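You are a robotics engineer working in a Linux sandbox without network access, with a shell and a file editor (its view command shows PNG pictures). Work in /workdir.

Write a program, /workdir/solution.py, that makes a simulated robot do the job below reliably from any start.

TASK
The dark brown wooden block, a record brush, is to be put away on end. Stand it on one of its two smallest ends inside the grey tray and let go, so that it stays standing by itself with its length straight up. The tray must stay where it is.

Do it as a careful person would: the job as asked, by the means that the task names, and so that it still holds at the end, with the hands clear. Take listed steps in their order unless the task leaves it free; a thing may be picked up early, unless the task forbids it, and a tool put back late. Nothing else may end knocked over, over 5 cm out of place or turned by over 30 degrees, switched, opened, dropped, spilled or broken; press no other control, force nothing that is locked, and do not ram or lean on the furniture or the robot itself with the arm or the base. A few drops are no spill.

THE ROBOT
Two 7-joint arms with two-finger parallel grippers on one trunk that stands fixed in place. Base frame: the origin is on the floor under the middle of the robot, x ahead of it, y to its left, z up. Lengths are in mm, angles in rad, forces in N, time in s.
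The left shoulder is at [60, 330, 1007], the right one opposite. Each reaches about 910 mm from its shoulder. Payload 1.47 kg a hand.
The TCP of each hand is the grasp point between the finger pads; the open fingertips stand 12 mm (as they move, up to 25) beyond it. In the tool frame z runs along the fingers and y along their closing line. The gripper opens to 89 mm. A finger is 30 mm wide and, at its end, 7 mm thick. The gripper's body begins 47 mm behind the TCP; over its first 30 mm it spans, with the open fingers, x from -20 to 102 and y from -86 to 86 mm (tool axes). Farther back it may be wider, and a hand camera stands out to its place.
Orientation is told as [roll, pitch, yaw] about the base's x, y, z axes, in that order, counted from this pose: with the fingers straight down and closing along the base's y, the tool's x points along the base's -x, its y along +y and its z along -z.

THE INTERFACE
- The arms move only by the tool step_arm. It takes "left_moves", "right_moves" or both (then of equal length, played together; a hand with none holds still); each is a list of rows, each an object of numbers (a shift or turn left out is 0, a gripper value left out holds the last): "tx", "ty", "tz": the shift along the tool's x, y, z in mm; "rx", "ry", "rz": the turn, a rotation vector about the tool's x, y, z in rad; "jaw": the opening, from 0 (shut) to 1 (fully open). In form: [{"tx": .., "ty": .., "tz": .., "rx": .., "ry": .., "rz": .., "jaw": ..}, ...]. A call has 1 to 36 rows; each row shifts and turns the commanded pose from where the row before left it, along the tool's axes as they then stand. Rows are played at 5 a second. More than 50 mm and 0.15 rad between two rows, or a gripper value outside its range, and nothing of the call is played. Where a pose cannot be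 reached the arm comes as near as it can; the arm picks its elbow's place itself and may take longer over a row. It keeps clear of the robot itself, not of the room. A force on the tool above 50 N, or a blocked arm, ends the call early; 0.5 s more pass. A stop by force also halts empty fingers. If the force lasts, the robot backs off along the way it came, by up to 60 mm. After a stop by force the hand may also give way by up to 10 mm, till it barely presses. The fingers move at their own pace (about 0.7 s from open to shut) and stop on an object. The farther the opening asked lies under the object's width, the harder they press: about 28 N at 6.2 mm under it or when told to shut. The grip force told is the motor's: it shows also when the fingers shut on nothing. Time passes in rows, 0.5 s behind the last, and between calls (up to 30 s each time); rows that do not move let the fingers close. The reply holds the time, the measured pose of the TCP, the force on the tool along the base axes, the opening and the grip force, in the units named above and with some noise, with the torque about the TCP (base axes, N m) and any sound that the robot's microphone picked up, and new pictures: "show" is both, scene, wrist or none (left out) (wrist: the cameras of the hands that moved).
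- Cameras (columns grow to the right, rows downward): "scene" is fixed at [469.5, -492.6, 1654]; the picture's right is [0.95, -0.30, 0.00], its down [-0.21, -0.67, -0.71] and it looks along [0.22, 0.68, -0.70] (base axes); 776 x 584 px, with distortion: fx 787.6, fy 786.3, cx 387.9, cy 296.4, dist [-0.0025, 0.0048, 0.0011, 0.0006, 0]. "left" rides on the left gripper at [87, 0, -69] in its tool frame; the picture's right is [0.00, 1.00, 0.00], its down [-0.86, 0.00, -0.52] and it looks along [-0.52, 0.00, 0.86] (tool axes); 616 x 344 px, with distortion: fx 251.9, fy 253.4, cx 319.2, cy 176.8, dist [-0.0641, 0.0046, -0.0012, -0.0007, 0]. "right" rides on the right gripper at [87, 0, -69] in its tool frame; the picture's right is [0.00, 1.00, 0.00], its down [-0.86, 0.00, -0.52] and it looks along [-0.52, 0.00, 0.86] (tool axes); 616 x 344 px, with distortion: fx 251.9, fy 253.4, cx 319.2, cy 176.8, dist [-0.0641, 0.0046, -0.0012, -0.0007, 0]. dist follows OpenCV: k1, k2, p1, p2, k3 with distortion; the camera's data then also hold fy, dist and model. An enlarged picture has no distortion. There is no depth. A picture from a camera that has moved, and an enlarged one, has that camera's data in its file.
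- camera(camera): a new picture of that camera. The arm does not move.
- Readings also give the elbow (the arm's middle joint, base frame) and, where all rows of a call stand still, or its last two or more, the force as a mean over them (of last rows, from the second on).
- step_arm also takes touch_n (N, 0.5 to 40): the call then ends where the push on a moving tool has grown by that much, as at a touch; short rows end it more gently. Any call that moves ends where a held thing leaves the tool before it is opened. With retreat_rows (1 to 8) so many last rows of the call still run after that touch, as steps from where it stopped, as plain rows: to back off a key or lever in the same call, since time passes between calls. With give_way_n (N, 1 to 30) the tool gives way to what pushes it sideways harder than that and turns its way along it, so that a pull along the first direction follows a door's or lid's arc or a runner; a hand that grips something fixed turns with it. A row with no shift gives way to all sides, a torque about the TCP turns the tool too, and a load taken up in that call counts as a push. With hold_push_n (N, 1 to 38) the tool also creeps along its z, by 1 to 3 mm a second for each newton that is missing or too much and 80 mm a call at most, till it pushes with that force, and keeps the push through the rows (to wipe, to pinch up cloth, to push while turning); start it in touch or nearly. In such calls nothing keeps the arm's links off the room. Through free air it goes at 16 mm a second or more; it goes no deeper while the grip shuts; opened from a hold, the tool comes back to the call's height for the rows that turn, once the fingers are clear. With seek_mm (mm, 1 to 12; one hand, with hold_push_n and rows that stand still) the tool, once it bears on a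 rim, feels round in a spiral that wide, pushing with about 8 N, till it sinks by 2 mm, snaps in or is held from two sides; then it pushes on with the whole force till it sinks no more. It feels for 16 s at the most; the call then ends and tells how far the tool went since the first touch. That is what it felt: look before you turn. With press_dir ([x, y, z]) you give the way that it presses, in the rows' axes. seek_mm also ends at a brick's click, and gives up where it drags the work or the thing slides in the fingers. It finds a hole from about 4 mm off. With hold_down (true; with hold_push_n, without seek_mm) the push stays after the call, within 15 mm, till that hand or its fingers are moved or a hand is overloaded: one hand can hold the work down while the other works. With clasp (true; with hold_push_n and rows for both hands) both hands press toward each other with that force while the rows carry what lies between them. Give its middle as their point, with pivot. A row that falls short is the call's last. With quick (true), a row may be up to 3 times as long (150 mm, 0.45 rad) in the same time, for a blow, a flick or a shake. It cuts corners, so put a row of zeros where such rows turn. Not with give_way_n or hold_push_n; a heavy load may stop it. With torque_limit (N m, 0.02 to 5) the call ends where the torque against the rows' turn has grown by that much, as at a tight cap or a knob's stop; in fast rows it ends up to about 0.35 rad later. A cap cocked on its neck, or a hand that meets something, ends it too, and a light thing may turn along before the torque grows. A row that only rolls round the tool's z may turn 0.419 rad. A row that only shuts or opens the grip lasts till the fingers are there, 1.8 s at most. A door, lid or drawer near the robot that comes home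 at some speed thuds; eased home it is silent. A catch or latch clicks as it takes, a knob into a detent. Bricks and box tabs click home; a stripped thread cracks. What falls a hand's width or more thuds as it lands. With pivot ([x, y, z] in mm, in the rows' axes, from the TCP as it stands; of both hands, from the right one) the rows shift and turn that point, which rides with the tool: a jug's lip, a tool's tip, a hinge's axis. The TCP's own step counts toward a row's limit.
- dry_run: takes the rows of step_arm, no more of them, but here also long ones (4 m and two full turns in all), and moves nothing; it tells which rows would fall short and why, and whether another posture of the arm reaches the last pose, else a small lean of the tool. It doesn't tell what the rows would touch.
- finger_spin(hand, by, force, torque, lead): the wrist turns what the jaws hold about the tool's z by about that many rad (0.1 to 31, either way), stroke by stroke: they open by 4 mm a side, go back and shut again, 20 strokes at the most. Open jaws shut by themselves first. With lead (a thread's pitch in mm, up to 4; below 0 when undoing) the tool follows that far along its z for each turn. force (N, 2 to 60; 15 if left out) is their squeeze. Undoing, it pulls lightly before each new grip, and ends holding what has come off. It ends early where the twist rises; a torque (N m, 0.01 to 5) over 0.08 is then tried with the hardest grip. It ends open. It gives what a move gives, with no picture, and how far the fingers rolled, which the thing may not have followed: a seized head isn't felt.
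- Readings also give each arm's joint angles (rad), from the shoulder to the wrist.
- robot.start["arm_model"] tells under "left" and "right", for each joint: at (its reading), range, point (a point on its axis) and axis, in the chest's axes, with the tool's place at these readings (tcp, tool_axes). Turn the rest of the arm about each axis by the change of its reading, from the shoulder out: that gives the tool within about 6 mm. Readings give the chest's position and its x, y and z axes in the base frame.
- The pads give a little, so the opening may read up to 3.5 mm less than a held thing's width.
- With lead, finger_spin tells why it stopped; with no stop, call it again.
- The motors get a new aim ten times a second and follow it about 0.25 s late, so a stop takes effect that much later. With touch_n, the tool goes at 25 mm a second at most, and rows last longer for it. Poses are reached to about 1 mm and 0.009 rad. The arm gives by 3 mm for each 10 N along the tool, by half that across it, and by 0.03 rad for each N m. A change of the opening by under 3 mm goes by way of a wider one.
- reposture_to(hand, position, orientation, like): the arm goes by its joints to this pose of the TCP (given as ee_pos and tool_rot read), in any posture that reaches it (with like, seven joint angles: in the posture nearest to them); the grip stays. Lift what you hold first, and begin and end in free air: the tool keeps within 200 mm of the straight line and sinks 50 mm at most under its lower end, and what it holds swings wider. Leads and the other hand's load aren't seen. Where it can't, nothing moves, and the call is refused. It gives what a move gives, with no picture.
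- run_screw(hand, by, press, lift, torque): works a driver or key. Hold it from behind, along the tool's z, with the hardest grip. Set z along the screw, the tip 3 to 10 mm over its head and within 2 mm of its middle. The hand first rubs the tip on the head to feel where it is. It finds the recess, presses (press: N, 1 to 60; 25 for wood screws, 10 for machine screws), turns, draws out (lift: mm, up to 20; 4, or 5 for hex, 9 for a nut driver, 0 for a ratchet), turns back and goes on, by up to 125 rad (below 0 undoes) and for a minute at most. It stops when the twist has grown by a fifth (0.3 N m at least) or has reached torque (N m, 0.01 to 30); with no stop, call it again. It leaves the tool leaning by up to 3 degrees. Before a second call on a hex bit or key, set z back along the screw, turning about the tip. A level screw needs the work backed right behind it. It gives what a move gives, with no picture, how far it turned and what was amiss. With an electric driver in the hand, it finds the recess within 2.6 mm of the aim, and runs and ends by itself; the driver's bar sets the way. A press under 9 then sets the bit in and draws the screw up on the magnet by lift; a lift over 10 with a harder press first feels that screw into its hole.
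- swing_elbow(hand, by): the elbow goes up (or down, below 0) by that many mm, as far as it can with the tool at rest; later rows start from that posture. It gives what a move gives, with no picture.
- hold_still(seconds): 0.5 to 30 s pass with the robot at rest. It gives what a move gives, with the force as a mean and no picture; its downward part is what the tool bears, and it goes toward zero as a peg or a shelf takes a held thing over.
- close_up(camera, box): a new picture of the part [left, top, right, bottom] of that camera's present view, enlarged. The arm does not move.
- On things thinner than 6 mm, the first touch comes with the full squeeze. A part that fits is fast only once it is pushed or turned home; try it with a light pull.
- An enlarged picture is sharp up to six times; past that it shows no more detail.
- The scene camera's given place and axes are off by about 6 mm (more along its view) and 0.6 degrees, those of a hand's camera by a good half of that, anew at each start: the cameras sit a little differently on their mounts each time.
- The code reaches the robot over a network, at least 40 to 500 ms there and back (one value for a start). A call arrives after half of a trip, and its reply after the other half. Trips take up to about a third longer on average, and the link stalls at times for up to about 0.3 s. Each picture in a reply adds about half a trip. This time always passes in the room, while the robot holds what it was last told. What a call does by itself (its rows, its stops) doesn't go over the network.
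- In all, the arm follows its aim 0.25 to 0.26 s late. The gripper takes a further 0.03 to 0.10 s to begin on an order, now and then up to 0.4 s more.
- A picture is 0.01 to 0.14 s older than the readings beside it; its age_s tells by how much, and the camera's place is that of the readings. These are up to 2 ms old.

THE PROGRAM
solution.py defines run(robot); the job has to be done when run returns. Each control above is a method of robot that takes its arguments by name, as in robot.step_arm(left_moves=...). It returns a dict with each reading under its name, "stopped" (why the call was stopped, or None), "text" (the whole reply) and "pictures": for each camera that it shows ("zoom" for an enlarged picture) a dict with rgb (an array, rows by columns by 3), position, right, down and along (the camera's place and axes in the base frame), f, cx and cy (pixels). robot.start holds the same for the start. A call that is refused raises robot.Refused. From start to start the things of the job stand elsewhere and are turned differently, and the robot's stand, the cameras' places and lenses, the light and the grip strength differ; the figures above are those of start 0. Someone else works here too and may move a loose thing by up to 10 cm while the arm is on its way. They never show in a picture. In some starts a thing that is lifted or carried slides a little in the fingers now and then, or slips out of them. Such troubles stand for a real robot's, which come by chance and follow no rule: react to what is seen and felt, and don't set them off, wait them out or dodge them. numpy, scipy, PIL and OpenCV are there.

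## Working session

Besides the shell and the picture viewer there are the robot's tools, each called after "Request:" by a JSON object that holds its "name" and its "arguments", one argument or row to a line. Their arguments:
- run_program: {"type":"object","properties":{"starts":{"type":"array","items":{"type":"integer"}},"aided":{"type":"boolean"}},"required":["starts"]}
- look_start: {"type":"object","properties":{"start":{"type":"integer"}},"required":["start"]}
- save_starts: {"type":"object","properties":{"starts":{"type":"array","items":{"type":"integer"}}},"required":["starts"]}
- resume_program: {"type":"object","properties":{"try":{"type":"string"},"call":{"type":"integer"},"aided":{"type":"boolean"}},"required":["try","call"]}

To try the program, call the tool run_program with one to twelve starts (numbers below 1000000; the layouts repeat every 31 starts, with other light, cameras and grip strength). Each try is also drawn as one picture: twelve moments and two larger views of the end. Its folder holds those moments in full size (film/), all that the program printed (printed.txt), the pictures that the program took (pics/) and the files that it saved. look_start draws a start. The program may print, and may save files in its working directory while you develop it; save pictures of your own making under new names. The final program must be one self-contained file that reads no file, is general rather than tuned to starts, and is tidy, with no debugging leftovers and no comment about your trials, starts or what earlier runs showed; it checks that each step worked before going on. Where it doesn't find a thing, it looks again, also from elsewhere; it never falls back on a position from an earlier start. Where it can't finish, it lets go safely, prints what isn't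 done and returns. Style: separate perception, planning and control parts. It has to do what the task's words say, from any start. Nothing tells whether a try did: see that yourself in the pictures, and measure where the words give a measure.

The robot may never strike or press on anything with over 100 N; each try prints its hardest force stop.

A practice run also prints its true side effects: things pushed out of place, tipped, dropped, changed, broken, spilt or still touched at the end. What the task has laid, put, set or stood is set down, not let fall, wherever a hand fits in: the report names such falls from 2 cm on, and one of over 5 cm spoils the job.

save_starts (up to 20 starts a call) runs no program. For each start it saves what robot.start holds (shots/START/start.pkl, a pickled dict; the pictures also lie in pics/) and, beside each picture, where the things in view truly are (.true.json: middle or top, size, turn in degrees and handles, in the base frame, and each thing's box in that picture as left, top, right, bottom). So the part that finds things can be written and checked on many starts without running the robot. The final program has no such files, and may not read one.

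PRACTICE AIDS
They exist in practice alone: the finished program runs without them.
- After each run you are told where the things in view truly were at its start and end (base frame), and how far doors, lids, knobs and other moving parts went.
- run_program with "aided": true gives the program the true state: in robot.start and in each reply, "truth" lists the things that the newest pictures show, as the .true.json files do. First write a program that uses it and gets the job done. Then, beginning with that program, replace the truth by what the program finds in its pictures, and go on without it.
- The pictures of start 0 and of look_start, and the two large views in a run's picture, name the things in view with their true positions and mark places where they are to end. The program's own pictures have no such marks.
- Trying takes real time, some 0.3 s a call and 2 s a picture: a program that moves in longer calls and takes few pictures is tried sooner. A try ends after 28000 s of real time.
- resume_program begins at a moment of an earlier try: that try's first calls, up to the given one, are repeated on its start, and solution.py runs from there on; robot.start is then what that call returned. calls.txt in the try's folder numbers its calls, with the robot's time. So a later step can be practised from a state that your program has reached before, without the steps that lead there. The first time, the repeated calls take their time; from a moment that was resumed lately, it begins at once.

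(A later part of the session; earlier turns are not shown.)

```bash
cd /workdir && cat src/1_head.py src/2_perception.py
```

```text
"""Stand the record brush on end inside the grey tray.

The brush is gripped near one end with the fingers slanted along it, so that a half roll of the
wrist turns it upright. A brush that the arm cannot meet squarely is pinched askew, which swings
it into line; if that hold is poor, the brush is drawn to a better place and gripped anew.

Parts: geometry, robot model, perception, planning, control. Units are mm, rad and N. A pose is a
4 x 4 matrix in the base frame; most functions also take stacks of poses.
"""
from dataclasses import dataclass
from itertools import product

import cv2
import numpy as np
from scipy import ndimage
from scipy.spatial.transform import Rotation

BRUSH_HALF = np.array([52.0, 17.0, 16.0])
TRAY_HALF = np.array([80.0, 70.0, 15.0])
TRAY_WALL = 3.0
TRAY_FLOOR = 4.0
JAW_SPAN = 89.0
HANDS = ("left", "right")
UP = np.array([0.0, 0.0, 1.0])


# =============================================================================================
# Geometry
# =============================================================================================

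CORNERS = np.array(list(product((-1.0, 1.0), repeat=3)))


def unit(vectors):
    return vectors / np.maximum(np.linalg.norm(vectors, axis=-1, keepdims=True), 1e-9)


def turn(rotvec):
    """Rotation matrices of rotation vectors."""
    rotvec = np.array(rotvec, float)
    return Rotation.from_rotvec(rotvec.reshape(-1, 3)).as_matrix().reshape(rotvec.shape + (3,))


def rotvec_of(rotation):
    return Rotation.from_matrix(rotation.reshape(-1, 3, 3)).as_rotvec().reshape(rotation.shape[:-1])


def pose(rotation, position):
    position = np.asarray(position, float)
    result = np.zeros(np.broadcast_shapes(rotation.shape[:-2], position.shape[:-1]) + (4, 4))
    result[..., :3, :3], result[..., :3, 3], result[..., 3, 3] = rotation, position, 1.0
    return result


def shifted(poses, offset):
    return pose(poses[..., :3, :3], poses[..., :3, 3] + offset)


def to_world(poses, points):
    return points @ np.swapaxes(poses[..., :3, :3], -1, -2) + poses[..., None, :3, 3]


def to_local(frame, points):
    return (points - frame[:3, 3]) @ frame[:3, :3]


def gap_between(a, b):
    """Distance and angle between poses."""
    angle = rotvec_of(np.swapaxes(a[..., :3, :3], -1, -2) @ b[..., :3, :3])
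    return np.linalg.norm(a[..., :3, 3] - b[..., :3, 3], axis=-1), np.linalg.norm(angle, axis=-1)


def blend(a, b, shares):
    """Poses at the given shares of the straight way from a to b."""
    shares = np.asarray(shares, float)[:, None]
    rotation = a[:3, :3] @ turn(shares * rotvec_of(a[:3, :3].T @ b[:3, :3]))
    return pose(rotation, a[:3, 3] + shares * (b[:3, 3] - a[:3, 3]))


def subdivide(poses, step, angle):
    """The poses after the first, with more put in between so that no step is too long."""
    parts = []
    for a, b in zip(poses[:-1], poses[1:]):
        distance, swing = gap_between(a, b)
        count = int(max(1, np.ceil(distance / step), np.ceil(swing / angle)))
        parts.append(blend(a, b, np.arange(1, count + 1) / count))
    return np.concatenate(parts)


def box_distance(points, half):
    """Signed distance of points from a box (or rectangle) about the origin."""
    beyond = np.abs(points) - half
    return np.linalg.norm(np.maximum(beyond, 0), axis=-1) + np.minimum(beyond.max(axis=-1), 0)


def box_points(half, spacing, faces=False):
    """Points along the edges of a box about the origin, or all over its faces."""
    axes = [np.linspace(-1, 1, int(np.ceil(2 * h / spacing)) + 1) for h in half]
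    grid = np.array(list(product(*axes)))
    return half * grid[(np.abs(grid) == 1).sum(axis=1) >= (1 if faces else 2)]


def rounded_box(half, radii):
    """Vertices of a box whose edges are rounded, by one radius or by one for each axis."""
    bulges = unit(np.array(list(product((0.0, 1.0), repeat=3)))[1:])
    return (CORNERS[:, None] * (half + np.multiply(radii, bulges - 1))).reshape(-1, 3)


def ramp(values, zero_at, one_at):
    return np.clip((values - zero_at) / (one_at - zero_at), 0.0, 1.0)


# =============================================================================================
# Robot model
# =============================================================================================

TOOL_AT_ZERO = np.diag([-1.0, 1.0, -1.0])
FINGER_HALF_WIDTH = 15.0


def tool_pose(reading, hand):
    rotation = Rotation.from_euler("xyz", reading[f"{hand}_tool_rot"]).as_matrix()
    return pose(rotation @ TOOL_AT_ZERO, reading[f"{hand}_ee_pos"])


def fingertip_reach(opening):
    """How far the fingertips stand beyond the TCP; they swing forward as they close."""
    return np.sqrt(55.0 ** 2 - (opening / 2 - 9.0) ** 2) - 30.0


def hand_boxes(opening):
    """The hand as boxes (middle, half size) in the tool frame; the first two are the pads."""
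    inner, tip = opening / 2, fingertip_reach(opening)
    finger = [(FINGER_HALF_WIDTH, inner + 0.3, inner + 7.6, tip - 37, tip - 0.6),
              (10, inner + 7, inner + 14, tip - 37, tip - 16),
              (16, inner + 1, inner + 21, tip - 52, tip - 37),
              (16, inner + 1, inner + 33, tip - 70, tip - 52),
              (10, 30, 56 + opening / 3, tip - 102, tip - 66)]
    spans = [(-x, x, *sorted((side * y0, side * y1)), z0, z1)
             for x, y0, y1, z0, z1 in finger for side in (-1, 1)]
    spans += [(-22, 22, -53, 53, -80, -47), (-32, 32, -53, 53, -115, -80),   # body
              (-39, 39, -53, 53, -175, -115), (-58, -30, -16, 16, -132, -72),
              (74, 102, -15, 15, -80, -60), (80, 113, -15, 15, -100, -76),   # camera
              (32, 80, -6, 6, -122, -86)]
    spans = np.array(spans, float).reshape(-1, 3, 2)
    return list(zip(spans.mean(axis=2), (spans[..., 1] - spans[..., 0]) / 2))


def hand_points(opening):
    """Points on the hand in the tool frame, densest on the fingers."""
    return np.concatenate([middle + box_points(half, 8.0 if i < 6 else 18.0, faces=i < 2)
                           for i, (middle, half) in enumerate(hand_boxes(opening))])


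class ArmModel:
    """Kinematics and rough shape of one arm, for stacks of postures."""

    def __init__(self, start, hand):
        model = start["arm_model"][hand]
        chest = pose(np.array(start["chest axes"]).T, start["chest position"])
        self.zero = np.array(model["at"])
        self.low, self.high = np.array(model["range"]).T
        self.points = to_world(chest, np.array(model["point"]))
        self.axes = unit(np.array(model["axis"]) @ chest[:3, :3].T)
        self.tool = chest @ pose(np.array(model["tool_axes"]).T, model["tcp"])
        self.shoulder, elbow, wrist = self.points[[1, 3, 4]]
        self.length = np.linalg.norm(elbow - self.shoulder) + np.linalg.norm(wrist - elbow)
        offset = to_local(self.tool, wrist)
        self.wrist_back, self.wrist_aside = -offset[2], np.hypot(offset[0], offset[1])

    def forward(self, joints):
        """Tool poses, and the points and axes of the joints."""
        moved, points, axes = pose(np.eye(3), np.zeros((len(joints), 3))), [], []
        for point, axis, angle in zip(self.points, self.axes, (joints - self.zero).T):
            points.append(to_world(moved, point[None])[:, 0])
            axes.append(moved[:, :3, :3] @ axis)
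            rotation = turn(angle[:, None] * axis)
            moved = moved @ pose(rotation, point - rotation @ point)
        return moved @ self.tool, np.stack(points, axis=1), np.stack(axes, axis=1)

    def solve(self, targets, joints, rounds=60):
        """Postures near the given ones for the target poses, and by how much each misses."""
        joints = np.array(np.broadcast_to(joints, (len(targets), 7)))
        for _ in range(rounds):
            tool, points, axes = self.forward(joints)
            twist = rotvec_of(targets[:, :3, :3] @ np.swapaxes(tool[:, :3, :3], 1, 2))
            error = np.concatenate([targets[:, :3, 3] - tool[:, :3, 3], 200 * twist], axis=1)
            miss = np.linalg.norm(error, axis=1)
            if miss.max() < 0.3:
                break
            sweep = np.concatenate([np.cross(axes, tool[:, None, :3, 3] - points), 200 * axes], 2)
            damped = np.swapaxes(sweep, 1, 2) @ sweep + 30 * np.eye(6)
            step = (sweep @ np.linalg.solve(damped, error[..., None]))[..., 0]
            step /= np.maximum(1, np.abs(step).max(axis=1, keepdims=True) / 0.2)
            joints = np.clip(joints + step, self.low + 0.04, self.high - 0.04)
        return joints, miss

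    def follow(self, paths, joints):
        """Postures along each of a stack of paths, and the worst miss of each."""
        postures, worst = [], np.zeros(len(paths))
        for targets in np.swapaxes(paths, 0, 1):
            joints, miss = self.solve(targets, joints, rounds=12)
            postures.append(joints)
            worst = np.maximum(worst, miss)
        return np.stack(postures, axis=1), worst

    def elbow_up(self, targets):
        """Postures with the elbow high, to begin the search for the target poses from."""
        towards = targets[:, :3, 3] - self.shoulder
        joints = np.tile([0.0, 0.8, 0.0, 1.3, 0.0, 0.4, 0.0], (len(targets), 1))
        joints[:, 0] = np.arctan2(towards[:, 1], towards[:, 0]) * self.axes[0, 2]
        tool, _, axes = self.forward(joints)
        have, want = tool[:, :3, 0], targets[:, :3, 0]
        joints[:, 6] = np.arctan2((np.cross(have, want) * axes[:, 6]).sum(1), (have * want).sum(1))
        return np.clip(joints, self.low + 0.1, self.high - 0.1)

    def slack(self, targets):
        """By how much the arm falls short of its full stretch at the target poses."""
        towards = targets[..., :3, 3] - self.shoulder
        along = (towards * targets[..., :3, 2]).sum(axis=-1)
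        across = np.sqrt(np.maximum((towards ** 2).sum(axis=-1) - along ** 2, 0))
        return self.length - np.hypot(along - self.wrist_back, across - self.wrist_aside)

    def spheres(self, joints):
        """Middles and radii of spheres that cover the links."""
        tool, points, axes = self.forward(joints)
        shoulder, elbow, wrist = points[:, 1], points[:, 3], points[:, 4]
        upper, hinge, pivot = points[:, 2] - shoulder, axes[:, 3], axes[:, 5]
        fore = axes[:, 4] * np.sign((axes[:, 4] * (wrist - elbow)).sum(axis=1, keepdims=True))
        flange, fingers = points[:, 6], tool[:, :3, 2]
        cover = [(shoulder + upper * share, 54) for share in (0.2, 0.45, 0.7)]
        cover += [(elbow + hinge * side, 48) for side in (-5, 45, 95)]
        cover += [((elbow + wrist - fore * 265) / 2 + hinge * 105, 40)]
        cover += [(wrist - fore * 265 + hinge * side, 48) for side in (45, 85)]
        cover += [(wrist - fore * back, 48) for back in (275, 235, 195, 160)]
        cover += [(wrist - fore * 115 + pivot * 30, 42), (wrist - fore * 60 + pivot * 55, 40)]
        cover += [(wrist + pivot * side, 43) for side in (-5, 30, 62)]
        cover += [(flange - fingers * back, 41) for back in (20, 65, 110)]
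        cover += [((wrist + flange - fingers * 50) / 2, 42)]
        return np.stack([middle for middle, _ in cover], axis=1), np.array([r for _, r in cover])


# =============================================================================================
# Perception
# =============================================================================================

BRUSH_SHAPE = rounded_box(BRUSH_HALF - 0.3, 6.0)
TRAY_SHAPE = rounded_box(TRAY_HALF, (6.0, 6.0, 1.5))
ON_END = turn([0.0, np.pi / 2, 0.0])
SLIDE = np.eye(6)[[0, 1, 5]]
SLIDE_AND_RISE = np.eye(6)[[0, 1, 2, 5]]
FREE = np.eye(6)


def tray_walls(tray):
    """The tray's walls as boxes (pose, half size)."""
    walls = []
    for axis, side in product((0, 1), (-1, 1)):
        middle, half = np.zeros(3), TRAY_HALF.copy()
        middle[axis], half[axis] = side * (TRAY_HALF[axis] - TRAY_WALL / 2), TRAY_WALL / 2
        walls.append((shifted(tray, tray[:3, :3] @ middle), half))
    return walls


def colour_maps(rgb, wood):
    """How much each pixel looks like desk, brush, tray or finger, and the desk's own colour.

    Colours are log ratios taken relative to the desk's wood, which cancels the camera's cast and
    exposure. The given wood colour serves when too little of the desk is in the picture.
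    """
    logs = np.log(cv2.GaussianBlur(rgb.astype(np.float32), (0, 0), 0.7) + 4)
    colour = np.dstack([logs[..., 0] - logs[..., 1], logs[..., 2] - logs[..., 1], logs.mean(2)])
    red, blue, light = np.moveaxis(colour, 2, 0)
    woody = (red > 0.19) & (red < 0.45) & (blue > -0.65) & (blue < -0.28)
    if wood is not None:
        woody &= np.abs(1.35 * (red - wood[0]) + blue - wood[1]) < 0.08
    if woody.mean() > 0.04:
        wood = np.median(colour[woody & (light >= np.median(light[woody]))], axis=0)
    red, blue, light = np.moveaxis(colour - ((0.3, -0.44, 4.4) if wood is None else wood), 2, 0)
    ruddy, grey = 1.35 * red + blue, blue - red - 0.35 * light
    brush = (ramp(ruddy - 0.055 * light, 0.06, 0.13) * ramp(ruddy + 0.5 * light, 0.35, 0.25)
             * ramp(light, -0.1, -0.35) * ramp(red, -0.17, -0.1))
    maps = {
        "desk": ramp(np.abs(ruddy + 0.04), 0.16, 0.1) * ramp(grey, 0.32, 0.24)
        * ramp(light, -1.5, -1.2),
        "brush": brush,
        "tray": ramp(grey, 0.28, 0.52) * ramp(np.abs(ruddy), 0.24, 0.14) * ramp(light, 0.7, 0.5)
        * (1 - brush),
        "finger": ramp(light, -0.2, -0.9),
    }
    return {name: value.astype(np.float32) for name, value in maps.items()}, wood


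class View:
    """One picture: its camera, its colour maps, and the parts of the robot that may hide things."""

    def __init__(self, camera, picture, maps, boxes, spheres):
        self.camera, self.maps, self.boxes, self.spheres = camera, maps, boxes, spheres
        self.rgb = picture["rgb"].astype(np.float32)
        self.axes = np.array([picture["right"], picture["down"], picture["along"]], float)
        self.nominal = np.array(picture["position"], float)
        self.position = self.nominal
        self.focal = np.array([picture["f"], picture.get("fy", picture["f"])])
        self.centre = np.array([picture["cx"], picture["cy"]])
        self.dist = np.array(picture.get("dist", np.zeros(5)), float)

    def correct(self, offset):
        """Move the camera from its given place by an offset along its own axes."""
        self.position = self.nominal + offset @ self.axes

    def plane(self, points):
        local = (points - self.position) @ self.axes.T
        return local[..., :2] / np.maximum(local[..., 2:], 1.0)

    def project(self, points):
        x, y = np.moveaxis(np.clip(self.plane(points), -1.8, 1.8), -1, 0)
        k1, k2, p1, p2, k3 = self.dist
        r2 = x * x + y * y
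        gain = 1 + r2 * (k1 + r2 * (k2 + r2 * k3))
        bent = [x * gain + 2 * p1 * x * y + p2 * (r2 + 2 * x * x),
                y * gain + 2 * p2 * x * y + p1 * (r2 + 2 * y * y)]
        return np.stack(bent, axis=-1) * self.focal + self.centre

    def rays(self, pixels):
        flat = ((pixels - self.centre) / self.focal).reshape(-1, 1, 2)
        flat = cv2.undistortPoints(flat, np.eye(3), self.dist)[:, 0]
        return unit(np.c_[flat, np.ones(len(flat))] @ self.axes)

    def onto_level(self, pixels, height):
        rays = self.rays(pixels)
        return self.position + rays * (height - self.position[2]) / np.minimum(rays[:, 2:], -0.05)

    def mm_per_pixel(self, point):
        return max((point - self.position) @ self.axes[2], 30.0) / self.focal[0]

    def frames(self, points):
        pixels = self.project(points)
        within = (pixels > 3) & (pixels < np.array(self.rgb.shape[1::-1]) - 4)
        return within.all(axis=-1) & ((points - self.position) @ self.axes[2] > 30)

    def sees(self, points, boxes=()):
        """Which points are in the picture and not behind the robot or the given boxes."""
        seen, sight = self.frames(points), points - self.position
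        for frame, half in (*self.boxes, *boxes):
            origin, way = to_local(frame, self.position), sight @ frame[:3, :3] + 1e-9
            ends = np.stack([(-half - origin) / way, (half - origin) / way])
            enter, leave = ends.min(axis=0).max(axis=1), ends.max(axis=0).min(axis=1)
            seen &= ~((enter < leave) & (enter > 0) & (enter < 1))
        middles, radii = self.spheres
        share = np.clip(sight @ (middles - self.position).T / (sight ** 2).sum(1)[:, None], 0, 1)
        passing = self.position + share[..., None] * sight[:, None] - middles
        return seen & (np.linalg.norm(passing, axis=2) > radii).all(axis=1)

    def silhouettes(self, boxes):
        """A mask of the pixels that the boxes (pose, half size) cover."""
        mask = np.zeros(self.rgb.shape[:2], np.uint8)
        for frame, half in boxes:
            corners = to_world(frame, CORNERS * half)
            if ((corners - self.position) @ self.axes[2]).min() > 5:
                cv2.fillConvexPoly(mask, cv2.convexHull(self.project(corners).astype(np.int32)), 1)
        return mask

    def blobs(self, name):
        """Pixel lists of the largest patches of one colour class, the robot's hands left out."""
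        mask = (self.maps[name] > 0.5) & (self.silhouettes(self.boxes) == 0)
        mask = cv2.morphologyEx(mask.astype(np.uint8), cv2.MORPH_OPEN, np.ones((3, 3), np.uint8))
        count, labels, stats, _ = cv2.connectedComponentsWithStats(mask)
        largest = sorted(range(1, count), key=lambda i: -stats[i, cv2.CC_STAT_AREA])[:8]
        return [np.argwhere(labels == i)[:, ::-1].astype(float) for i in largest
                if stats[i, cv2.CC_STAT_AREA] >= 60]


def sample(image, pixels):
    pixels = pixels.reshape(len(pixels), -1, 2).astype(np.float32)
    return cv2.remap(image, pixels, None, cv2.INTER_LINEAR, borderMode=cv2.BORDER_REPLICATE)


def outline(view, shape, frame, count=90):
    """Points of a convex shape on its outline in a view, and the outward normals in the picture."""
    flat = view.plane(to_world(frame, shape)).astype(np.float32)
    ring = cv2.convexHull(flat, returnPoints=False).ravel()
    ring = np.r_[ring, ring[0]]
    run = np.r_[0, np.cumsum(np.linalg.norm(np.diff(flat[ring], axis=0), axis=1))]
    stations = (np.arange(count) + 0.5) / count * run[-1]
    edge = np.clip(np.searchsorted(run, stations) - 1, 0, len(ring) - 2)
    a, b = shape[ring[edge]], shape[ring[edge + 1]]
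    points = a + (b - a) * ((stations - run[edge]) / np.maximum(np.diff(run)[edge], 1e-9))[:, None]
    tangent = view.project(to_world(frame, points + 0.01 * (b - a)))
    tangent = unit(tangent - view.project(to_world(frame, points)))
    return points, np.c_[tangent[:, 1], -tangent[:, 0]]


def find_edges(view, name, pixels, normals, span):
    """How far along each normal a colour class ends, in pixels, and whether it clearly does."""
    width = 4
    reach = int(np.ceil(span)) + width
    offsets = np.arange(-reach, reach + 1.0)
    values = sample(view.maps[name], pixels[:, None] + offsets[:, None] * normals[:, None])
    means = np.lib.stride_tricks.sliding_window_view(values, width, axis=1).mean(axis=2)
    drop = means[:, :-width - 1] - means[:, width + 1:]
    offsets = offsets[width:-width]
    best = (drop - 0.25 * (offsets / max(span, 1.0)) ** 2).argmax(axis=1)
    rough, clear = offsets[best], drop[np.arange(len(best)), best] > 0.4
    near = rough[:, None] + np.arange(-3, 3.01, 0.5)
    colours = sample(view.rgb, pixels[:, None] + near[..., None] * normals[:, None])
    contrast = unit(colours[:, -3:].mean(axis=1) - colours[:, :3].mean(axis=1))
    slope = np.maximum((np.diff(colours, axis=1) * contrast[:, None]).sum(axis=2), 1e-6)
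    slope = np.maximum(slope - 0.4 * slope.max(axis=1, keepdims=True), 0)
    return (slope * (near[:, 1:] - 0.25)).sum(axis=1) / slope.sum(axis=1), clear


def moved_by(frame, motion):
    """A pose after a shift and a turn about its middle; the turn is given as mm at 50 mm."""
    return pose(turn(motion[3:] / 50.0) @ frame[:3, :3], frame[:3, 3] + motion[:3])


def robust_step(slopes, errors, weights, scale):
    """The least-squares step that heeds errors far beyond the scale less and less."""
    step = np.zeros(slopes.shape[1])
    for _ in range(4):
        heeded = slopes.T * weights / (1 + ((errors - slopes @ step) / scale) ** 2)
        damping = 0.003 * weights.sum() * np.eye(len(step))
        step = np.linalg.solve(heeded @ slopes + damping, heeded @ errors)
    return step


def edge_errors(view, name, points, normals, frame, freedoms, span):
    """Errors in mm between outline points and the picture's edges, and how motions change them."""
    scale = view.mm_per_pixel(frame[:3, 3])
    pixels = view.project(to_world(frame, points))
    offsets, clear = find_edges(view, name, pixels, normals, max(span / scale, 2.0))
    slopes = [((view.project(to_world(moved_by(frame, motion), points)) - pixels) * normals).sum(1)
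              for motion in freedoms]
    return scale * np.array(slopes).T[clear], scale * offsets[clear]


def fit_shape(views, name, shape, frame, freedoms, boxes=(), spans=(24, 16, 10, 6, 4, 3, 3)):
    """Move a shape, in the given freedoms, till its outline lies on the edges in the views."""
    for span in spans:
        slopes, errors, weights = [], [], []
        for view in views:
            points, normals = outline(view, shape, frame)
            seen = view.sees(to_world(frame, points), boxes)
            if seen.sum() >= 8:
                slope, error = edge_errors(view, name, points[seen], normals[seen], frame,
                                           freedoms, span)
                distance = np.linalg.norm(frame[:3, 3] - view.position)
                slopes.append(slope)
                errors.append(error)
                weights.append(np.full(len(error), (200.0 / (distance + 50.0)) ** 2))
        if sum(map(len, errors)) < 8:
            break
        step = robust_step(*map(np.concatenate, (slopes, errors, weights)), span / 3)
        frame = moved_by(frame, step @ freedoms)
    return frame


def agreement(views, name, shape, frame, boxes=(), tolerance=2.0):
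    """How well the views bear out a shape at a pose, from 0 to 1."""
    borne, shown = 0.0, 0.0
    for view in views:
        points, normals = outline(view, shape, frame)
        seen = view.sees(to_world(frame, points), boxes)
        inner = to_world(frame, np.concatenate([points * 0.75, points * 0.4]))
        scale = view.mm_per_pixel(frame[:3, 3])
        nearer = inner + unit(view.position - inner) * BRUSH_HALF[1]
        inner = inner[view.sees(nearer, boxes)]
        if seen.sum() < 8 or not len(inner):
            continue
        allowed = max(tolerance + 0.003 * np.linalg.norm(frame[:3, 3] - view.position), scale)
        pixels = view.project(to_world(frame, points[seen]))
        offsets, clear = find_edges(view, name, pixels, normals[seen], 2 * allowed / scale)
        filled = sample(view.maps[name], view.project(inner)).mean()
        borne += filled * (clear * ramp(np.abs(offsets) * scale, 1.5 * allowed, allowed / 2)).sum()
        shown += seen.sum()
    return borne / (shown + 10.0)


def finger_offset(views_and_hands):
    """How far a hand camera sits from its given place, judged by where it shows the fingertips."""
    offset = np.zeros(3)
    for span in (6, 4, 3, 2, 2):
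        slopes, errors = [], []
        for view, tool, opening in views_and_hands:
            view.correct(offset)
            for middle, half in hand_boxes(opening)[:2]:
                frame = tool @ pose(np.eye(3), middle)
                points, normals = outline(view, rounded_box(half, 1.5), frame)
                at_tip = points[:, 2] > half[2] - 16
                inward = points[:, 1] * np.sign(middle[1]) < 0
                bare = at_tip | (inward & (points[:, 2] > 4 - half[2]))
                slope, error = edge_errors(view, "finger", points[bare], normals[bare], frame,
                                           np.c_[-view.axes, np.zeros((3, 3))], span)
                slopes.append(slope)
                errors.append(error)
        slopes, errors = np.concatenate(slopes), np.concatenate(errors)
        if len(errors) < 30:
            return np.zeros(3)
        offset = offset + robust_step(slopes, errors, np.ones(len(errors)), span / 3)
    return offset


def level_guess(view, pixels, height):
    """The middle and the yaw of a patch, taken to lie level at a height."""
    points = view.onto_level(pixels[::max(1, len(pixels) // 600)], height)
    (x, y), (length, width), degrees = cv2.minAreaRect(points[:, :2].astype(np.float32))
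    return np.array([x, y, height]), np.radians(degrees + 90 * (length < width))


def find_tray(views):
    """The tray's pose, or None. Its height follows from its size in the pictures."""
    best, best_score = None, 0.4
    for view in views:
        for pixels in view.blobs("tray"):
            ray = view.rays(pixels.mean(axis=0))[0]
            solid_angle = len(pixels) / view.focal.prod() * (ray @ view.axes[2]) ** 3
            length, width, height = 2 * TRAY_HALF
            facing = length * width * abs(ray[2]) + 1.2 * length * height * np.hypot(*ray[:2])
            middle = view.position + ray * np.sqrt(facing / solid_angle)
            if ray[2] > -0.2 or not 500 < middle[2] < 1100 or np.hypot(*middle[:2]) > 1100:
                continue
            middle, yaw = level_guess(view, pixels, middle[2])
            for quarter in (0, np.pi / 2):
                tray = fit_shape([view], "tray", TRAY_SHAPE, pose(turn(UP * (yaw + quarter)), middle),
                                 SLIDE_AND_RISE)
                if agreement([view], "tray", TRAY_SHAPE, tray) < 0.5:
                    continue
                own = [fit_shape([v], "tray", TRAY_SHAPE, tray, SLIDE) for v in views]
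                score = np.mean([agreement([v], "tray", TRAY_SHAPE, frame)
                                 for v, frame in zip(views, own) if v.sees(frame[None, :3, 3])[0]]
                                or [0.0])
                if score > best_score:
                    best, best_score = tray, score
    return None if best is None else fit_shape(views, "tray", TRAY_SHAPE, best, SLIDE_AND_RISE)
```

```bash
cd /workdir && cat src/3_perception.py
```

```text
def in_tray(tray, points, margin=0.0):
    return box_distance(to_local(tray, points)[..., :2], TRAY_HALF[:2]) < -margin


def ground(tray, points):
    """The height of what bears things under the points: the tray's floor or the desk."""
    return tray[2, 3] - TRAY_HALF[2] + TRAY_FLOOR * in_tray(tray, points)


def settled(brush, tray):
    """The pose nearest to the given one in which the brush rests flat on one of its faces."""
    axis = np.abs(brush[2, :3]).argmax()
    upward = brush[:3, axis] * np.sign(brush[2, axis])
    rotation = turn(unit(np.cross(upward, UP)) * np.arccos(min(1.0, upward[2]))) @ brush[:3, :3]
    return pose(rotation, [*brush[:2, 3], ground(tray, brush[:3, 3]) + BRUSH_HALF[axis]])


def resting_guesses(view, pixels, tray):
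    """Poses, lying and standing, in which a brush at rest could show as this patch."""
    guesses = []
    for attitude, height, turns in ((np.eye(3), BRUSH_HALF[2], 1), (ON_END, BRUSH_HALF[0], 3)):
        middle, _ = level_guess(view, pixels, tray[2, 3] - TRAY_HALF[2] + height)
        middle, yaw = level_guess(view, pixels, ground(tray, middle) + height)
        guesses += [pose(turn(UP * (yaw + k * np.pi / 6)) @ attitude, middle) for k in range(turns)]
    return guesses


def find_brush(views, tray, expected=None):
    """The pose of the brush at rest (lying, standing or leaning on the tray), or None."""
    walls = tray_walls(tray)

    def tried(guess, freedoms):
        brush = fit_shape(views, "brush", BRUSH_SHAPE, guess, freedoms, walls)
        return agreement(views, "brush", BRUSH_SHAPE, brush, walls), brush

    fits = [(0.0, None)]
    if expected is not None:
        fits.append(tried(settled(expected, tray), SLIDE))
        if fits[-1][0] > 0.7:
            return fits[-1][1]
    leaning = [] if expected is None else [expected]
    for view in views:
        for pixels in view.blobs("brush"):
            guesses = resting_guesses(view, pixels, tray)
            middle = guesses[0][:3, 3]
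            area = len(pixels) * view.mm_per_pixel(middle) ** 2
            if 400 < area < 14000 and np.linalg.norm(middle - tray[:3, 3]) < 700:
                fits += [tried(guess, SLIDE) for guess in guesses]
                if in_tray(tray, middle, margin=-60.0):
                    leaning += [shifted(guesses[0] @ pose(turn([0, tilt, 0]), np.zeros(3)), 18 * UP)
                                for tilt in (-0.35, 0.0, 0.35)]
    score, brush = max(fits, key=lambda fit: fit[0])
    if score < 0.75 and len(views) > 1:
        for free_score, free in (tried(guess, FREE) for guess in leaning):
            if free_score - 0.12 > score and in_tray(tray, free[:3, 3], margin=-60.0):
                score, brush = free_score - 0.12, free
    return brush if score > 0.35 else None


def pad_freedoms(tool):
    """The motions that flat pads leave a held thing: two slides and a turn in their plane."""
    across, closing, along = tool[:3, :3].T
    return np.array([[*across, 0, 0, 0], [*along, 0, 0, 0], [0, 0, 0, *closing]])


def find_held_brush(view, tool, expected):
    """The rough pose of the brush between the shut fingers, or None."""
    best, best_score = None, 0.35
    for swing, slide in product((0.0, -0.35, 0.35, -0.7, 0.7), (0.0, 20.0)):
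        guess = tool @ pose(turn([0, swing, 0]), np.zeros(3)) @ expected
        brush = fit_shape([view], "brush", BRUSH_SHAPE, shifted(guess, slide * guess[:3, 0]),
                          pad_freedoms(tool), spans=(16, 10, 6, 4, 3, 3, 2, 2))
        score = agreement([view], "brush", BRUSH_SHAPE, brush)
        if score > best_score:
            best, best_score = brush, score + 0.03
        if best_score > 0.75:
            break
    return best


def free_end_box(view, brush):
    """The part of a picture that shows the end of the brush that stands out of the fingers."""
    pixels = view.project(to_world(brush, np.maximum(CORNERS * BRUSH_HALF, [-8, -99, -99])))
    box = np.clip([pixels.min(axis=0) - 8, pixels.max(axis=0) + 8], 0, view.rgb.shape[1::-1])
    return box.astype(int).ravel().tolist()


def edge_plane(view, pixels, normals, span):
    """The normal of the plane through the camera and a straight edge of the brush, or None.

    The shiny rim makes the edge seem to jump where its backdrop changes, so the slope is taken
    only between places with a like backdrop.
    """
    offsets, clear = find_edges(view, "brush", pixels, normals, span)
    if clear.sum() < 25:
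        return None
    pixels, normals, offsets = pixels[clear], normals[clear], offsets[clear]
    stations = pixels @ [-normals[0, 1], normals[0, 0]]
    backdrop = np.log(sample(view.rgb, pixels + (offsets[:, None] + 7) * normals)[:, 0] + 8)
    i, j = np.triu_indices(len(pixels), 1)
    runs = stations[j] - stations[i]
    slopes = (offsets[j] - offsets[i]) / runs
    weights = runs ** 2 * (np.abs(backdrop[j] - backdrop[i]).max(axis=1) < 0.3)
    if weights.sum() < 0.02 * (runs ** 2).sum():
        return None
    order = np.argsort(slopes)
    slope = slopes[order][np.searchsorted(np.cumsum(weights[order]), weights.sum() / 2)]
    line = slope * stations + np.median(offsets - slope * stations)
    if np.median(np.abs(offsets - line)) > 2.5:
        return None
    return np.cross(*view.rays((pixels + line[:, None] * normals)[[0, -1]]))


def brush_axis(view, brush):
    """The direction of the brush's length, from how its long edges converge, or None."""
    points, normals = outline(view, BRUSH_SHAPE, brush, 400)
    pixels = view.project(to_world(brush, points))
    fingers = cv2.dilate(view.silhouettes(view.boxes), np.ones((15, 15), np.uint8))
    bare = (sample(fingers, pixels)[:, 0] == 0) & view.frames(to_world(brush, points))
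    planes = []
    for side in (-1, 1):
        edge = bare & (side * points[:, 1] > 0) & (np.abs(points[:, 0]) < BRUSH_HALF[0] - 9)
        if edge.sum() >= 25:
            planes.append(edge_plane(view, pixels[edge], normals[edge],
                                     4.0 / view.mm_per_pixel(brush[:3, 3])))
    if len(planes) < 2 or any(plane is None for plane in planes):
        return None
    axis = unit(np.cross(*planes))
    return axis * np.sign(axis @ brush[:3, 0])


def refine_hold(view, close_view, tool, rough, expected):
    """The held brush's pose in the tool frame; its expected slant stands unless clearly wrong."""
    axis = brush_axis(close_view, rough)
    axis, doubt = (rough[:3, 0], 0.2) if axis is None else (axis, 0.045)
    x, _, z = axis @ (tool @ expected)[:3, :3]
    swing = -np.arctan2(z, x)
    rotation = (tool @ expected)[:3, :3] @ turn([0.0, swing * (abs(swing) > doubt), 0.0])
    brush = fit_shape([view], "brush", BRUSH_SHAPE, pose(rotation, rough[:3, 3]),
                      pad_freedoms(tool)[:2], spans=(8, 6, 4, 3, 2, 2))
    return np.linalg.inv(tool) @ brush


class DeskMap:
    """The desk's top and the other things that stand on it, carved out of the pictures.

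    Space counts as empty where some picture shows desk, tray or brush behind it.
    """

    CELL, CELLS, LEVELS = 8.0, 150, 13

    def __init__(self, tray):
        self.corner = tray[:3, 3] - [*[self.CELL * self.CELLS / 2] * 2, TRAY_HALF[2]]
        cells = np.indices((self.CELLS, self.CELLS, self.LEVELS))
        self.voxels = self.corner + self.CELL * np.moveaxis(cells, 0, -1)
        self.empty = np.zeros(self.voxels.shape[:3], bool)
        self.votes = np.zeros((2, self.CELLS, self.CELLS))
        self.inland = self.room = None

    def add(self, views, tray, brush):
        floor = self.voxels[:, :, 0]
        things = [(frame, half + 7) for frame, half in ((tray, TRAY_HALF), (brush, BRUSH_HALF))
                  if frame is not None]
        for view in views:
            known = view.silhouettes(things)
            desk = cv2.medianBlur((view.maps["desk"] > 0.5).astype(np.uint8), 5)
            clear = cv2.erode(desk | known, np.ones((3, 3), np.uint8))
            pixels = view.project(self.voxels)
            self.empty |= view.frames(self.voxels) & (sample(clear, pixels).reshape(self.empty.shape) > 0)
            seen = view.sees(floor.reshape(-1, 3)).reshape(floor.shape[:2])
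            seen &= sample(known, pixels[:, :, 0]) == 0
            wooden = sample(desk, pixels[:, :, 0]) > 0
            self.votes += [seen & wooden, seen & ~wooden]
        top = self._top(in_tray(tray, floor))
        self.inland = self.CELL * ndimage.distance_transform_edt(top)
        covered = ndimage.binary_opening(top & ~self.empty[:, :, 0], np.ones((2, 2)))
        covered &= ndimage.binary_dilation(ndimage.binary_opening(covered, np.ones((3, 3))))
        solid = np.maximum.accumulate(~self.empty[:, :, ::-1], axis=2)[:, :, ::-1]
        solid = np.pad(solid & covered[..., None], ((0, 0), (0, 0), (0, 16)))
        solid[0, 0, 0] = True
        self.room = self.CELL * (ndimage.distance_transform_edt(~solid) - 0.5)

    def _top(self, under_tray):
        """The convex outline of the wood that hangs together with the tray's place."""
        wooden, other = self.votes
        likely = self.empty[:, :, 0] & (wooden >= 3 * other)
        labels, _ = ndimage.label(ndimage.binary_opening(likely, iterations=2) | under_tray)
        sure = ndimage.binary_opening(likely & (wooden >= 2), iterations=2) | under_tray
        sure &= labels == labels[under_tray].max()
        hull = cv2.convexHull(np.argwhere(sure)[:, ::-1].astype(np.int32))
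        return cv2.fillConvexPoly(np.zeros(sure.shape, np.uint8), hull, 1) > 0

    def _index(self, points):
        return np.moveaxis((points - self.corner) / self.CELL, -1, 0)

    def distance(self, points):
        """How far the points are from the other things."""
        return ndimage.map_coordinates(self.room, self._index(points), order=1, mode="nearest")

    def edge_distance(self, points):
        """How far inside the known part of the desk the points are."""
        return ndimage.map_coordinates(self.inland, self._index(points)[:2], order=1)


class Eyes:
    """Turns the robot's replies into views, and keeps what is known of the tray and the desk."""

    def __init__(self, arms):
        self.arms = arms
        self.wood = {}
        self.offsets = {camera: np.zeros(3) for camera in ("scene", *HANDS)}
        self.mounts = {}
        self.finger_views = {hand: [] for hand in HANDS}
        self.tray = None
        self.desk = None
        self.tray_range = np.inf
        self.level_range = 500.0

    def views(self, pictures, readings):
        boxes, spheres = [], []
        for hand in HANDS:
            tool = tool_pose(readings, hand)
            boxes += [(tool @ pose(np.eye(3), middle), half + 1.0)
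                      for middle, half in hand_boxes(readings[f"{hand}_grip_width"])]
            middles, radii = self.arms[hand].spheres(np.array([readings[f"{hand}_joint angles"]]))
            spheres.append((middles[0], radii + 4.0))
        spheres = tuple(map(np.concatenate, zip(*spheres)))
        views = []
        for camera, picture in pictures.items():
            maps, self.wood[camera] = colour_maps(picture["rgb"], self.wood.get(camera))
            view = View(camera, picture, maps, boxes, spheres)
            if camera in HANDS:
                self._calibrate_hand_camera(view, readings)
            view.correct(self.offsets[camera])
            views.append(view)
        return views

    def _calibrate_hand_camera(self, view, readings):
        hand, earlier = view.camera, self.finger_views[view.camera]
        tool, opening = tool_pose(readings, hand), readings[f"{hand}_grip_width"]
        mount = self.mounts.setdefault(hand, to_local(tool, view.nominal))
        view.nominal = to_world(tool, mount[None])[0]
        if len(earlier) < 3 and opening > JAW_SPAN - 2:
            earlier.append((view, tool, opening))
            self.offsets[hand] = finger_offset(earlier)

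    def locate_tray(self, views):
        """Find the tray anew; at first it also tells the desk's height."""
        tray = find_tray(views)
        if tray is None:
            return False
        if self.tray is not None:
            tray = shifted(tray, (self.tray[2, 3] - tray[2, 3]) * UP)
            tray = fit_shape(views, "tray", TRAY_SHAPE, tray, SLIDE)
        self.tray, self.tray_range = tray, np.inf
        self._align_scene_camera(views)
        self.desk = self.desk or DeskMap(tray)
        return True

    def track_tray(self, views, boxes=()):
        """Refine the tray's pose by near views; False if they show that it has left its place."""
        showing = [view for view in views if self._shown(view, boxes) > 0.3]
        if not showing:
            return True
        view = min(showing, key=lambda view: np.linalg.norm(self.tray[:3, 3] - view.position))
        distance = np.linalg.norm(self.tray[:3, 3] - view.position)
        gauge = distance < self.level_range and self._shown(view, boxes) > 0.7
        tray = fit_shape([view], "tray", TRAY_SHAPE, self.tray, SLIDE_AND_RISE if gauge else SLIDE,
                         boxes, spans=(10, 6, 4, 3, 3, 2))
        if agreement([view], "tray", TRAY_SHAPE, tray, boxes) < 0.45:
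            return False
        if view.camera in HANDS and distance < 1.3 * self.tray_range:
            self.tray, self.tray_range = tray, min(distance, self.tray_range)
            self.level_range = distance if gauge else self.level_range
            self._align_scene_camera(views)
        return gap_between(tray, self.tray)[0] < 8.0 + 0.01 * distance

    def gauge_level(self, view, brush):
        """Correct the desk's height by the size of the resting brush in a near view."""
        distance, walls = np.linalg.norm(brush[:3, 3] - view.position), tray_walls(self.tray)
        fitted = fit_shape([view], "brush", BRUSH_SHAPE, brush, SLIDE_AND_RISE, walls,
                           spans=(6, 4, 3, 3, 2, 2))
        rise = fitted[2, 3] - brush[2, 3]
        if (distance > min(self.level_range, 200.0) or abs(rise) > 12.0
                or agreement([view], "brush", BRUSH_SHAPE, fitted, walls) < 0.75):
            return brush
        self.tray, self.level_range = shifted(self.tray, rise * UP), distance
        return fitted

    def _shown(self, view, boxes=()):
        """The share of the tray's outline that a view shows."""
        points = to_world(self.tray, outline(view, TRAY_SHAPE, self.tray)[0])
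        return view.sees(points, boxes).mean()

    def _align_scene_camera(self, views):
        for view in views:
            if view.camera == "scene" and self._shown(view) > 0.6:
                tray = fit_shape([view], "tray", TRAY_SHAPE, self.tray, SLIDE)
                if agreement([view], "tray", TRAY_SHAPE, tray) > 0.5:
                    self.offsets["scene"] += view.axes @ (self.tray[:3, 3] - tray[:3, 3])
                    view.correct(self.offsets["scene"])
```

```bash
cd /workdir && cat src/4_planning.py
```

```text
# =============================================================================================
# Planning
# =============================================================================================

HOVER = 45.0
FLOOR_GAP = 4.0
HOLDING = 2 * BRUSH_HALF[1]
RELEASED = 70.0
BRUSH_POINTS = box_points(BRUSH_HALF, 6.0)
LEVEL_TOOL = np.array([[0.0, 0.0, 1.0], [0.0, -1.0, 0.0], [1.0, 0.0, 0.0]])

# The brush stands on its wood alone, so it is set down leaning a little towards its cloth side.
UPRIGHT = turn([0.0, 0.026, 0.0]) @ -np.eye(3)[::-1]

# How far the brush could slide down and still hang in the fingers; carries leave room for that.
SAG = 42.0

# Heights of the load over the desk, at the start of a carry and from halfway on, with their costs.
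CARRY_HEIGHTS = {(14, 14): 0.0, (35, 85): 0.3, (85, 85): 0.9, (35, 125): 2.0, (125, 125): 2.6,
                 (165, 165): 4.0}


@dataclass
class Grasp:
    hand: str
    tool: np.ndarray
    opening: float
    hold: np.ndarray
    joints: np.ndarray


@dataclass
class Carry:
    """Tool poses that bring the held brush over its goal, and the tool's pose down at the goal."""
    path: np.ndarray
    goal: np.ndarray
    upright: bool


def tight(gap, ample, least):
    """A cost that grows as a gap shrinks below the ample, and is infinite below the least."""
    return np.where(gap < least, np.inf, 4.0 * ramp(gap, ample, least) ** 2)


def headed(heading):
    return turn(np.multiply.outer(heading, UP))


def slanted(heading, slant):
    """Tool rotations with the fingers along a heading, slanted down, and the camera on top."""
    return headed(heading) @ turn(np.multiply.outer(slant, [0.0, 1.0, 0.0])) @ LEVEL_TOOL


def bearing(origin, points):
    return np.arctan2(points[..., 1] - origin[1], points[..., 0] - origin[0])


def tray_gap(tray, points):
    """Signed distance of points from the tray's walls."""
    local = to_local(tray, points)
    aside = np.abs(box_distance(local[..., :2], TRAY_HALF[:2] - TRAY_WALL / 2)) - TRAY_WALL / 2
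    above = local[..., 2] - TRAY_HALF[2]
    outside = np.hypot(np.maximum(aside, 0), np.maximum(above, 0))
    return outside + np.minimum(np.maximum(aside, above), 0)


def hand_gaps(gap, tools, openings):
    """For each tool pose with its opening, the least gap that any point of the hand leaves."""
    gaps = np.empty(len(tools))
    for opening in np.unique(openings):
        for part in np.array_split(np.flatnonzero(openings == opening), len(tools) // 1000 + 1):
            gaps[part] = gap(to_world(tools[part], hand_points(opening))).min(axis=1)
    return gaps


def pad_contact(hold):
    """The area of a pad that lies on the held brush."""
    middle, half = hand_boxes(HOLDING)[0]
    spots = middle + half * np.array(list(product(np.linspace(-1, 1, 15), [0], np.linspace(-1, 1, 15))))
    touching = box_distance(to_local(hold, spots)[:, ::2], BRUSH_HALF[::2]) < 0
    return 4 * half[0] * half[2] * touching.mean()


def turning_path(start, end, long_way):
    """Poses from start to end that swing the fingers over and roll about them, either way round."""
    shares = np.linspace(0, 1, 19)[:, None]
    normal = np.cross(start[:3, 2], end[:3, 2])
    swing = unit(normal) * np.arctan2(np.linalg.norm(normal), start[:3, 2] @ end[:3, 2])
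    roll = rotvec_of((turn(swing) @ start[:3, :3]).T @ end[:3, :3])[2]
    roll -= long_way * np.copysign(2 * np.pi, roll)
    rotations = turn(shares * swing) @ start[:3, :3] @ turn(shares * roll * UP)
    return pose(rotations, start[:3, 3] + shares * (end[:3, 3] - start[:3, 3])), abs(roll)


class Pinches:
    """The ways to pinch the brush, in a frame with x from the held end along it and z up.

    Each table gives the values of one choice and what they cost. The slant is that of the fingers
    against the brush's length, the skew their angle to it seen from above, the depth how far from
    the end they hold, and the rise how much higher than they could.
    """

    SLANTS = {38: 0.0, 32: 0.15, 45: 0.2, 27: 0.5, 55: 1.3, 70: 1.6, 88: 1.8}
    SKEWS = {skew: (skew / 32) ** 2 for skew in range(-48, 49, 6)}
    DEPTHS = {22: 0.0, 14: 0.3, 30: 0.3, 6: 0.9, -2: 1.7, 50: 1.8}
    RISES = {0: 0.0, 6: 0.4, 12: 1.1}
    OPENINGS = {JAW_SPAN: 0.0, 72: 0.03, 60: 0.06, 52: 0.09, 46: 0.12}

    def __init__(self):
        tables = (self.SLANTS, self.SKEWS, self.DEPTHS, self.RISES, self.OPENINGS)
        costs = np.array(list(product(*(table.values() for table in tables)))).sum(axis=1)
        slant, skew, depth, rise, openings = np.array(list(product(*tables)), float).T
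        slant, skew, side = np.radians(slant), np.radians(skew), np.copysign(1, skew)
        height = FINGER_HALF_WIDTH * np.cos(slant) + fingertip_reach(HOLDING) * np.sin(slant)
        height += FLOOR_GAP + rise - BRUSH_HALF[2]
        front = fingertip_reach(openings) * np.cos(slant) + FINGER_HALF_WIDTH * np.sin(slant)
        span = HOLDING / np.cos(skew) + (depth + front) * np.abs(np.tan(skew))
        corner = np.outer(side, [0, BRUSH_HALF[1], 0]) - [BRUSH_HALF[0], 0, 0]
        from_corner = np.einsum("nij,jn->ni", headed(skew), [depth, -side * span / 2, height])
        tools = pose(slanted(skew, slant), corner + from_corner)
        square = pose(slanted(0 * skew, slant), np.c_[depth - BRUSH_HALF[0], 0 * depth, height])
        fits = span < openings
        gaps = np.zeros(len(tools))
        gaps[fits] = hand_gaps(lambda points: box_distance(points, BRUSH_HALF), tools[fits],
                               openings[fits])
        costs += tight(gaps, 11.0, 2.0)
        keep = np.isfinite(costs)
        self.tools, self.holds = tools[keep], np.linalg.inv(square[keep])
        self.skews, self.openings, self.costs = skew[keep], openings[keep], costs[keep]


class Planner:
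    """Chooses grasps and ways within reach and clear of everything that the eyes know of."""

    def __init__(self, arms, eyes):
        self.arms, self.eyes, self.pinches = arms, eyes, Pinches()
        self.failed = []

    @property
    def desk_height(self):
        return self.eyes.tray[2, 3] - TRAY_HALF[2]

    def room(self, points):
        """How far the points are from the tray's walls and the other things on the desk."""
        return np.minimum(tray_gap(self.eyes.tray, points), self.eyes.desk.distance(points) - 4.0)

    def _room_over_ground(self, points):
        over = points[..., 2] - ground(self.eyes.tray, points)
        return np.minimum(self.room(points), 6.0 * over)

    def _reach_cost(self, hand, tools):
        return tight(self.arms[hand].slack(tools), 45.0, 3.0)

    def _posture_cost(self, hand, joints):
        """The cost of postures for links near things and for joints near their limits."""
        arm = self.arms[hand]
        middles, radii = arm.spheres(joints.reshape(-1, 7))
        gap = np.minimum(self.room(middles), middles[..., 2] - self.desk_height) - radii
        spare = np.minimum(joints - arm.low, arm.high - joints).min(axis=-1)
        return tight(gap.min(axis=1).reshape(spare.shape), 30.0, 0.0) + tight(spare, 0.3, 0.07)

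    def lookout(self, hand, point, rotation=None):
        """A tool pose from which the hand's camera has the point in view, and a posture for it."""
        arm = self.arms[hand]
        heading = bearing(arm.shoulder, point)
        if rotation is None:
            rotation = slanted(heading, np.radians(42))
        position = np.r_[point[:2] - 120.0 * headed(heading)[:2, 0], self.desk_height + 190.0]
        tools = pose(rotation, position - np.outer(np.arange(0, 400, 20.0), headed(heading)[:, 0]))
        tool = tools[np.argmax(arm.slack(tools) > 50.0), None]
        return tool[0], arm.solve(tool, arm.elbow_up(tool))[0][0]

    def can_glide(self, grasp, tool, joints, brush):
        """Whether the hand can go straight from where it is to above the grasp, and on down."""
        hover = shifted(grasp.tool, HOVER * UP)
        path = subdivide([tool, hover], 15.0, 0.15)
        points = to_world(path, hand_points(grasp.opening))
        gap = np.minimum(self.room(points), box_distance(to_local(brush, points), BRUSH_HALF))
        path = np.concatenate([path, grasp.tool[None]])
        postures, miss = self.arms[grasp.hand].follow(path[None], joints)
        planned = self._posture_cost(grasp.hand, grasp.joints[None])[0]
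        return (gap.min() > 4.0 and miss[0] < 2.0 and gap_between(tool, hover)[1] < 0.7
                and self._posture_cost(grasp.hand, postures).max() < planned + 2.0)

    def grasp(self, brush, hands, working, tool):
        """The best grasp of the brush, or None; one that the working hand is near is preferred."""
        best, best_cost = None, np.inf
        for hand, frame in product(hands, self._pinch_frames(brush)):
            tools = frame @ self.pinches.tools
            costs = self.pinches.costs + self._reach_cost(hand, tools)
            costs[(self.pinches.skews != 0) & (frame[2, 2] < 0.7)] = np.inf
            costs[tools[:, 2, 2] > -0.3] = np.inf
            distance, angle = gap_between(shifted(tools, HOVER * UP), tool)
            change = 0.5 * ramp(angle, 0.03, 0.4) + 0.3 * ramp(distance, 3.0, 15.0)
            costs += change if hand == working else 2.0
            for failed in self.failed:
                distance, angle = gap_between(tools, failed)
                costs += 1.5 * ramp(distance + 50.0 * angle, 20.0, 4.0)
            order = np.argsort(costs)
            for batch in np.array_split(order, len(order) // 150):
                batch = batch[costs[batch] < best_cost]
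                if len(batch):
                    cost, grasp = self._best_pinch(hand, frame, batch, costs[batch], best_cost)
                    if cost < best_cost:
                        best, best_cost = grasp, cost
        return best

    @staticmethod
    def _pinch_frames(brush):
        """The brush's frames for either end and each side, as far as they suit its attitude."""
        frames = [brush @ pose(headed(end) @ turn([side * np.pi / 2, 0, 0]), np.zeros(3))
                  for end, side in product((0, np.pi), range(4))]
        return [frame for frame in frames if frame[2, 2] > 0.6 or frame[2, 0] < -0.8]

    def _best_pinch(self, hand, frame, batch, costs, bound):
        arm, tools = self.arms[hand], frame @ self.pinches.tools[batch]
        openings, holds = self.pinches.openings[batch], self.pinches.holds[batch]
        gaps = np.minimum(hand_gaps(self._room_over_ground, tools, openings),
                          hand_gaps(self._room_over_ground, tools, np.full(len(tools), HOLDING)))
        before, after = to_world(frame, BRUSH_POINTS), to_world(tools @ holds, BRUSH_POINTS)
        swept = np.minimum(self.room(after), self.room((before + after) / 2)).min(axis=1)
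        present = self.room(before).min()
        costs = costs + tight(gaps, 12.0, 1.5) + tight(swept - min(present, 11.0), 0.0, -8.0)
        costs[swept < min(present - 1.0, 2.0)] = np.inf
        top = np.argsort(costs)[:16]
        top = top[costs[top] < bound]
        if not len(top):
            return np.inf, None
        joints, miss = arm.solve(tools[top], arm.elbow_up(tools[top]))
        costs = np.where(miss < 1.5, costs[top] + self._posture_cost(hand, joints), np.inf)
        i = costs.argmin()
        return costs[i], Grasp(hand, tools[top[i]], openings[top[i]], holds[top[i]], joints[i])

    def carries(self, hand, tool, joints, hold):
        """Carries of the held brush, best first: to stand it up if the hold allows, else to lay it."""
        if pad_contact(hold) > 300.0 or (tool @ hold)[2, 0] < -0.7:
            yield from self._carries(hand, tool, joints, hold, *self._standing_places(hand))
        yield from self._carries(hand, tool, joints, hold, *self._lying_places(hand, tool @ hold))

    def _standing_places(self, hand):
        """Upright poses of the brush in the tray, and their costs."""
        tray = self.eyes.tray
        outward = bearing(self.arms[hand].shoulder, tray[:3, 3])
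        aside, nearer = np.array(list(product(np.radians(np.arange(-70, 71, 10)), (0, 12, 24)))).T
        spots = tray[:3, 3] - np.outer(nearer, headed(outward)[:, 0])
        spots[:, 2] = ground(tray, spots) + BRUSH_HALF[0]
        return pose(headed(outward + aside) @ UPRIGHT, spots), 0.3 * aside ** 2 + nearer / 40

    def _lying_places(self, hand, brush):
        """Poses in which the brush would lie easy to grip, and their costs."""
        steps = np.arange(-180, 181, 20.0)
        x, y, aside = np.array(list(product(steps, steps, (-0.35, 0.0, 0.35)))).T
        spots = brush[:3, 3] + np.c_[x, y, 0 * x]
        spots[:, 2] = ground(self.eyes.tray, spots) + BRUSH_HALF[2]
        goals = pose(headed(bearing(self.arms[hand].shoulder, spots) + aside), spots)
        points = to_world(goals, BRUSH_POINTS)
        regrasps = goals @ self.pinches.tools[self.pinches.costs.argmin()]
        return goals, (np.hypot(x, y) / 100 + 2 * self._reach_cost(hand, regrasps)
                       + tight(self.room(points).min(axis=1), 40.0, 12.0)
                       + tight(self.eyes.desk.edge_distance(points).min(axis=1), 50.0, 10.0))

    def _carries(self, hand, tool, joints, hold, goals, costs):
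        """The best few carries to the goals, which are poses of the brush."""
        ends = goals @ np.linalg.inv(hold)
        distance, angle = gap_between(ends, tool)
        costs = costs + self._reach_cost(hand, ends) + 0.4 * angle + distance / 300
        good = np.argsort(costs)[:60]
        costs[good] += tight(hand_gaps(self._room_over_ground, ends[good],
                                       np.full(len(good), RELEASED)), 20.0, 3.0)
        options = []
        for i, long_way in product(good[np.argsort(costs[good])][:16], (False, True)):
            path, roll = turning_path(tool, ends[i], long_way)
            if roll < 4.4 and np.isfinite(costs[i]):
                cost, path = self._lifted(path, hold)
                options.append((costs[i] + cost + 0.1 * roll,
                                Carry(path, ends[i], goals[i, 2, 0] < -0.7)))
        if not options:
            return []
        postures, miss = self.arms[hand].follow(
            np.array([[*carry.path, carry.goal] for _, carry in options]), joints)
        strain = self._posture_cost(hand, postures[:, 1:]).max(axis=1)
        costs = np.where(miss < 2.0, strain + [cost for cost, _ in options], np.inf)
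        return [options[i][1] for i in np.argsort(costs)[:6] if np.isfinite(costs[i])]

    def _lifted(self, path, hold):
        """A path raised till the hand and the brush, even if that sags, pass over everything."""
        brush, hand = to_world(path @ hold, BRUSH_POINTS), to_world(path, hand_points(HOLDING))
        lowest = np.minimum(brush[..., 2].min(axis=1), hand[..., 2].min(axis=1))
        load = np.concatenate([brush - SAG * UP, hand], axis=1)
        best_cost, best = np.inf, path
        for (first, later), cost in CARRY_HEIGHTS.items():
            if cost < best_cost:
                heights = self.desk_height + np.interp(np.linspace(0, 2, len(path)), (0, 1),
                                                       (first, later))
                lifts = np.outer(np.maximum(heights, lowest[0]) - lowest, UP)
                gaps = self.room(load + lifts[:, None]).min(axis=1)
                cost += tight(gaps.min() - min(gaps[0], 12.0), 0.0, -8.0)
                if gaps.min() > 3.0 and cost < best_cost:
                    best_cost, best = cost, shifted(path, lifts)
        return best_cost, best
```

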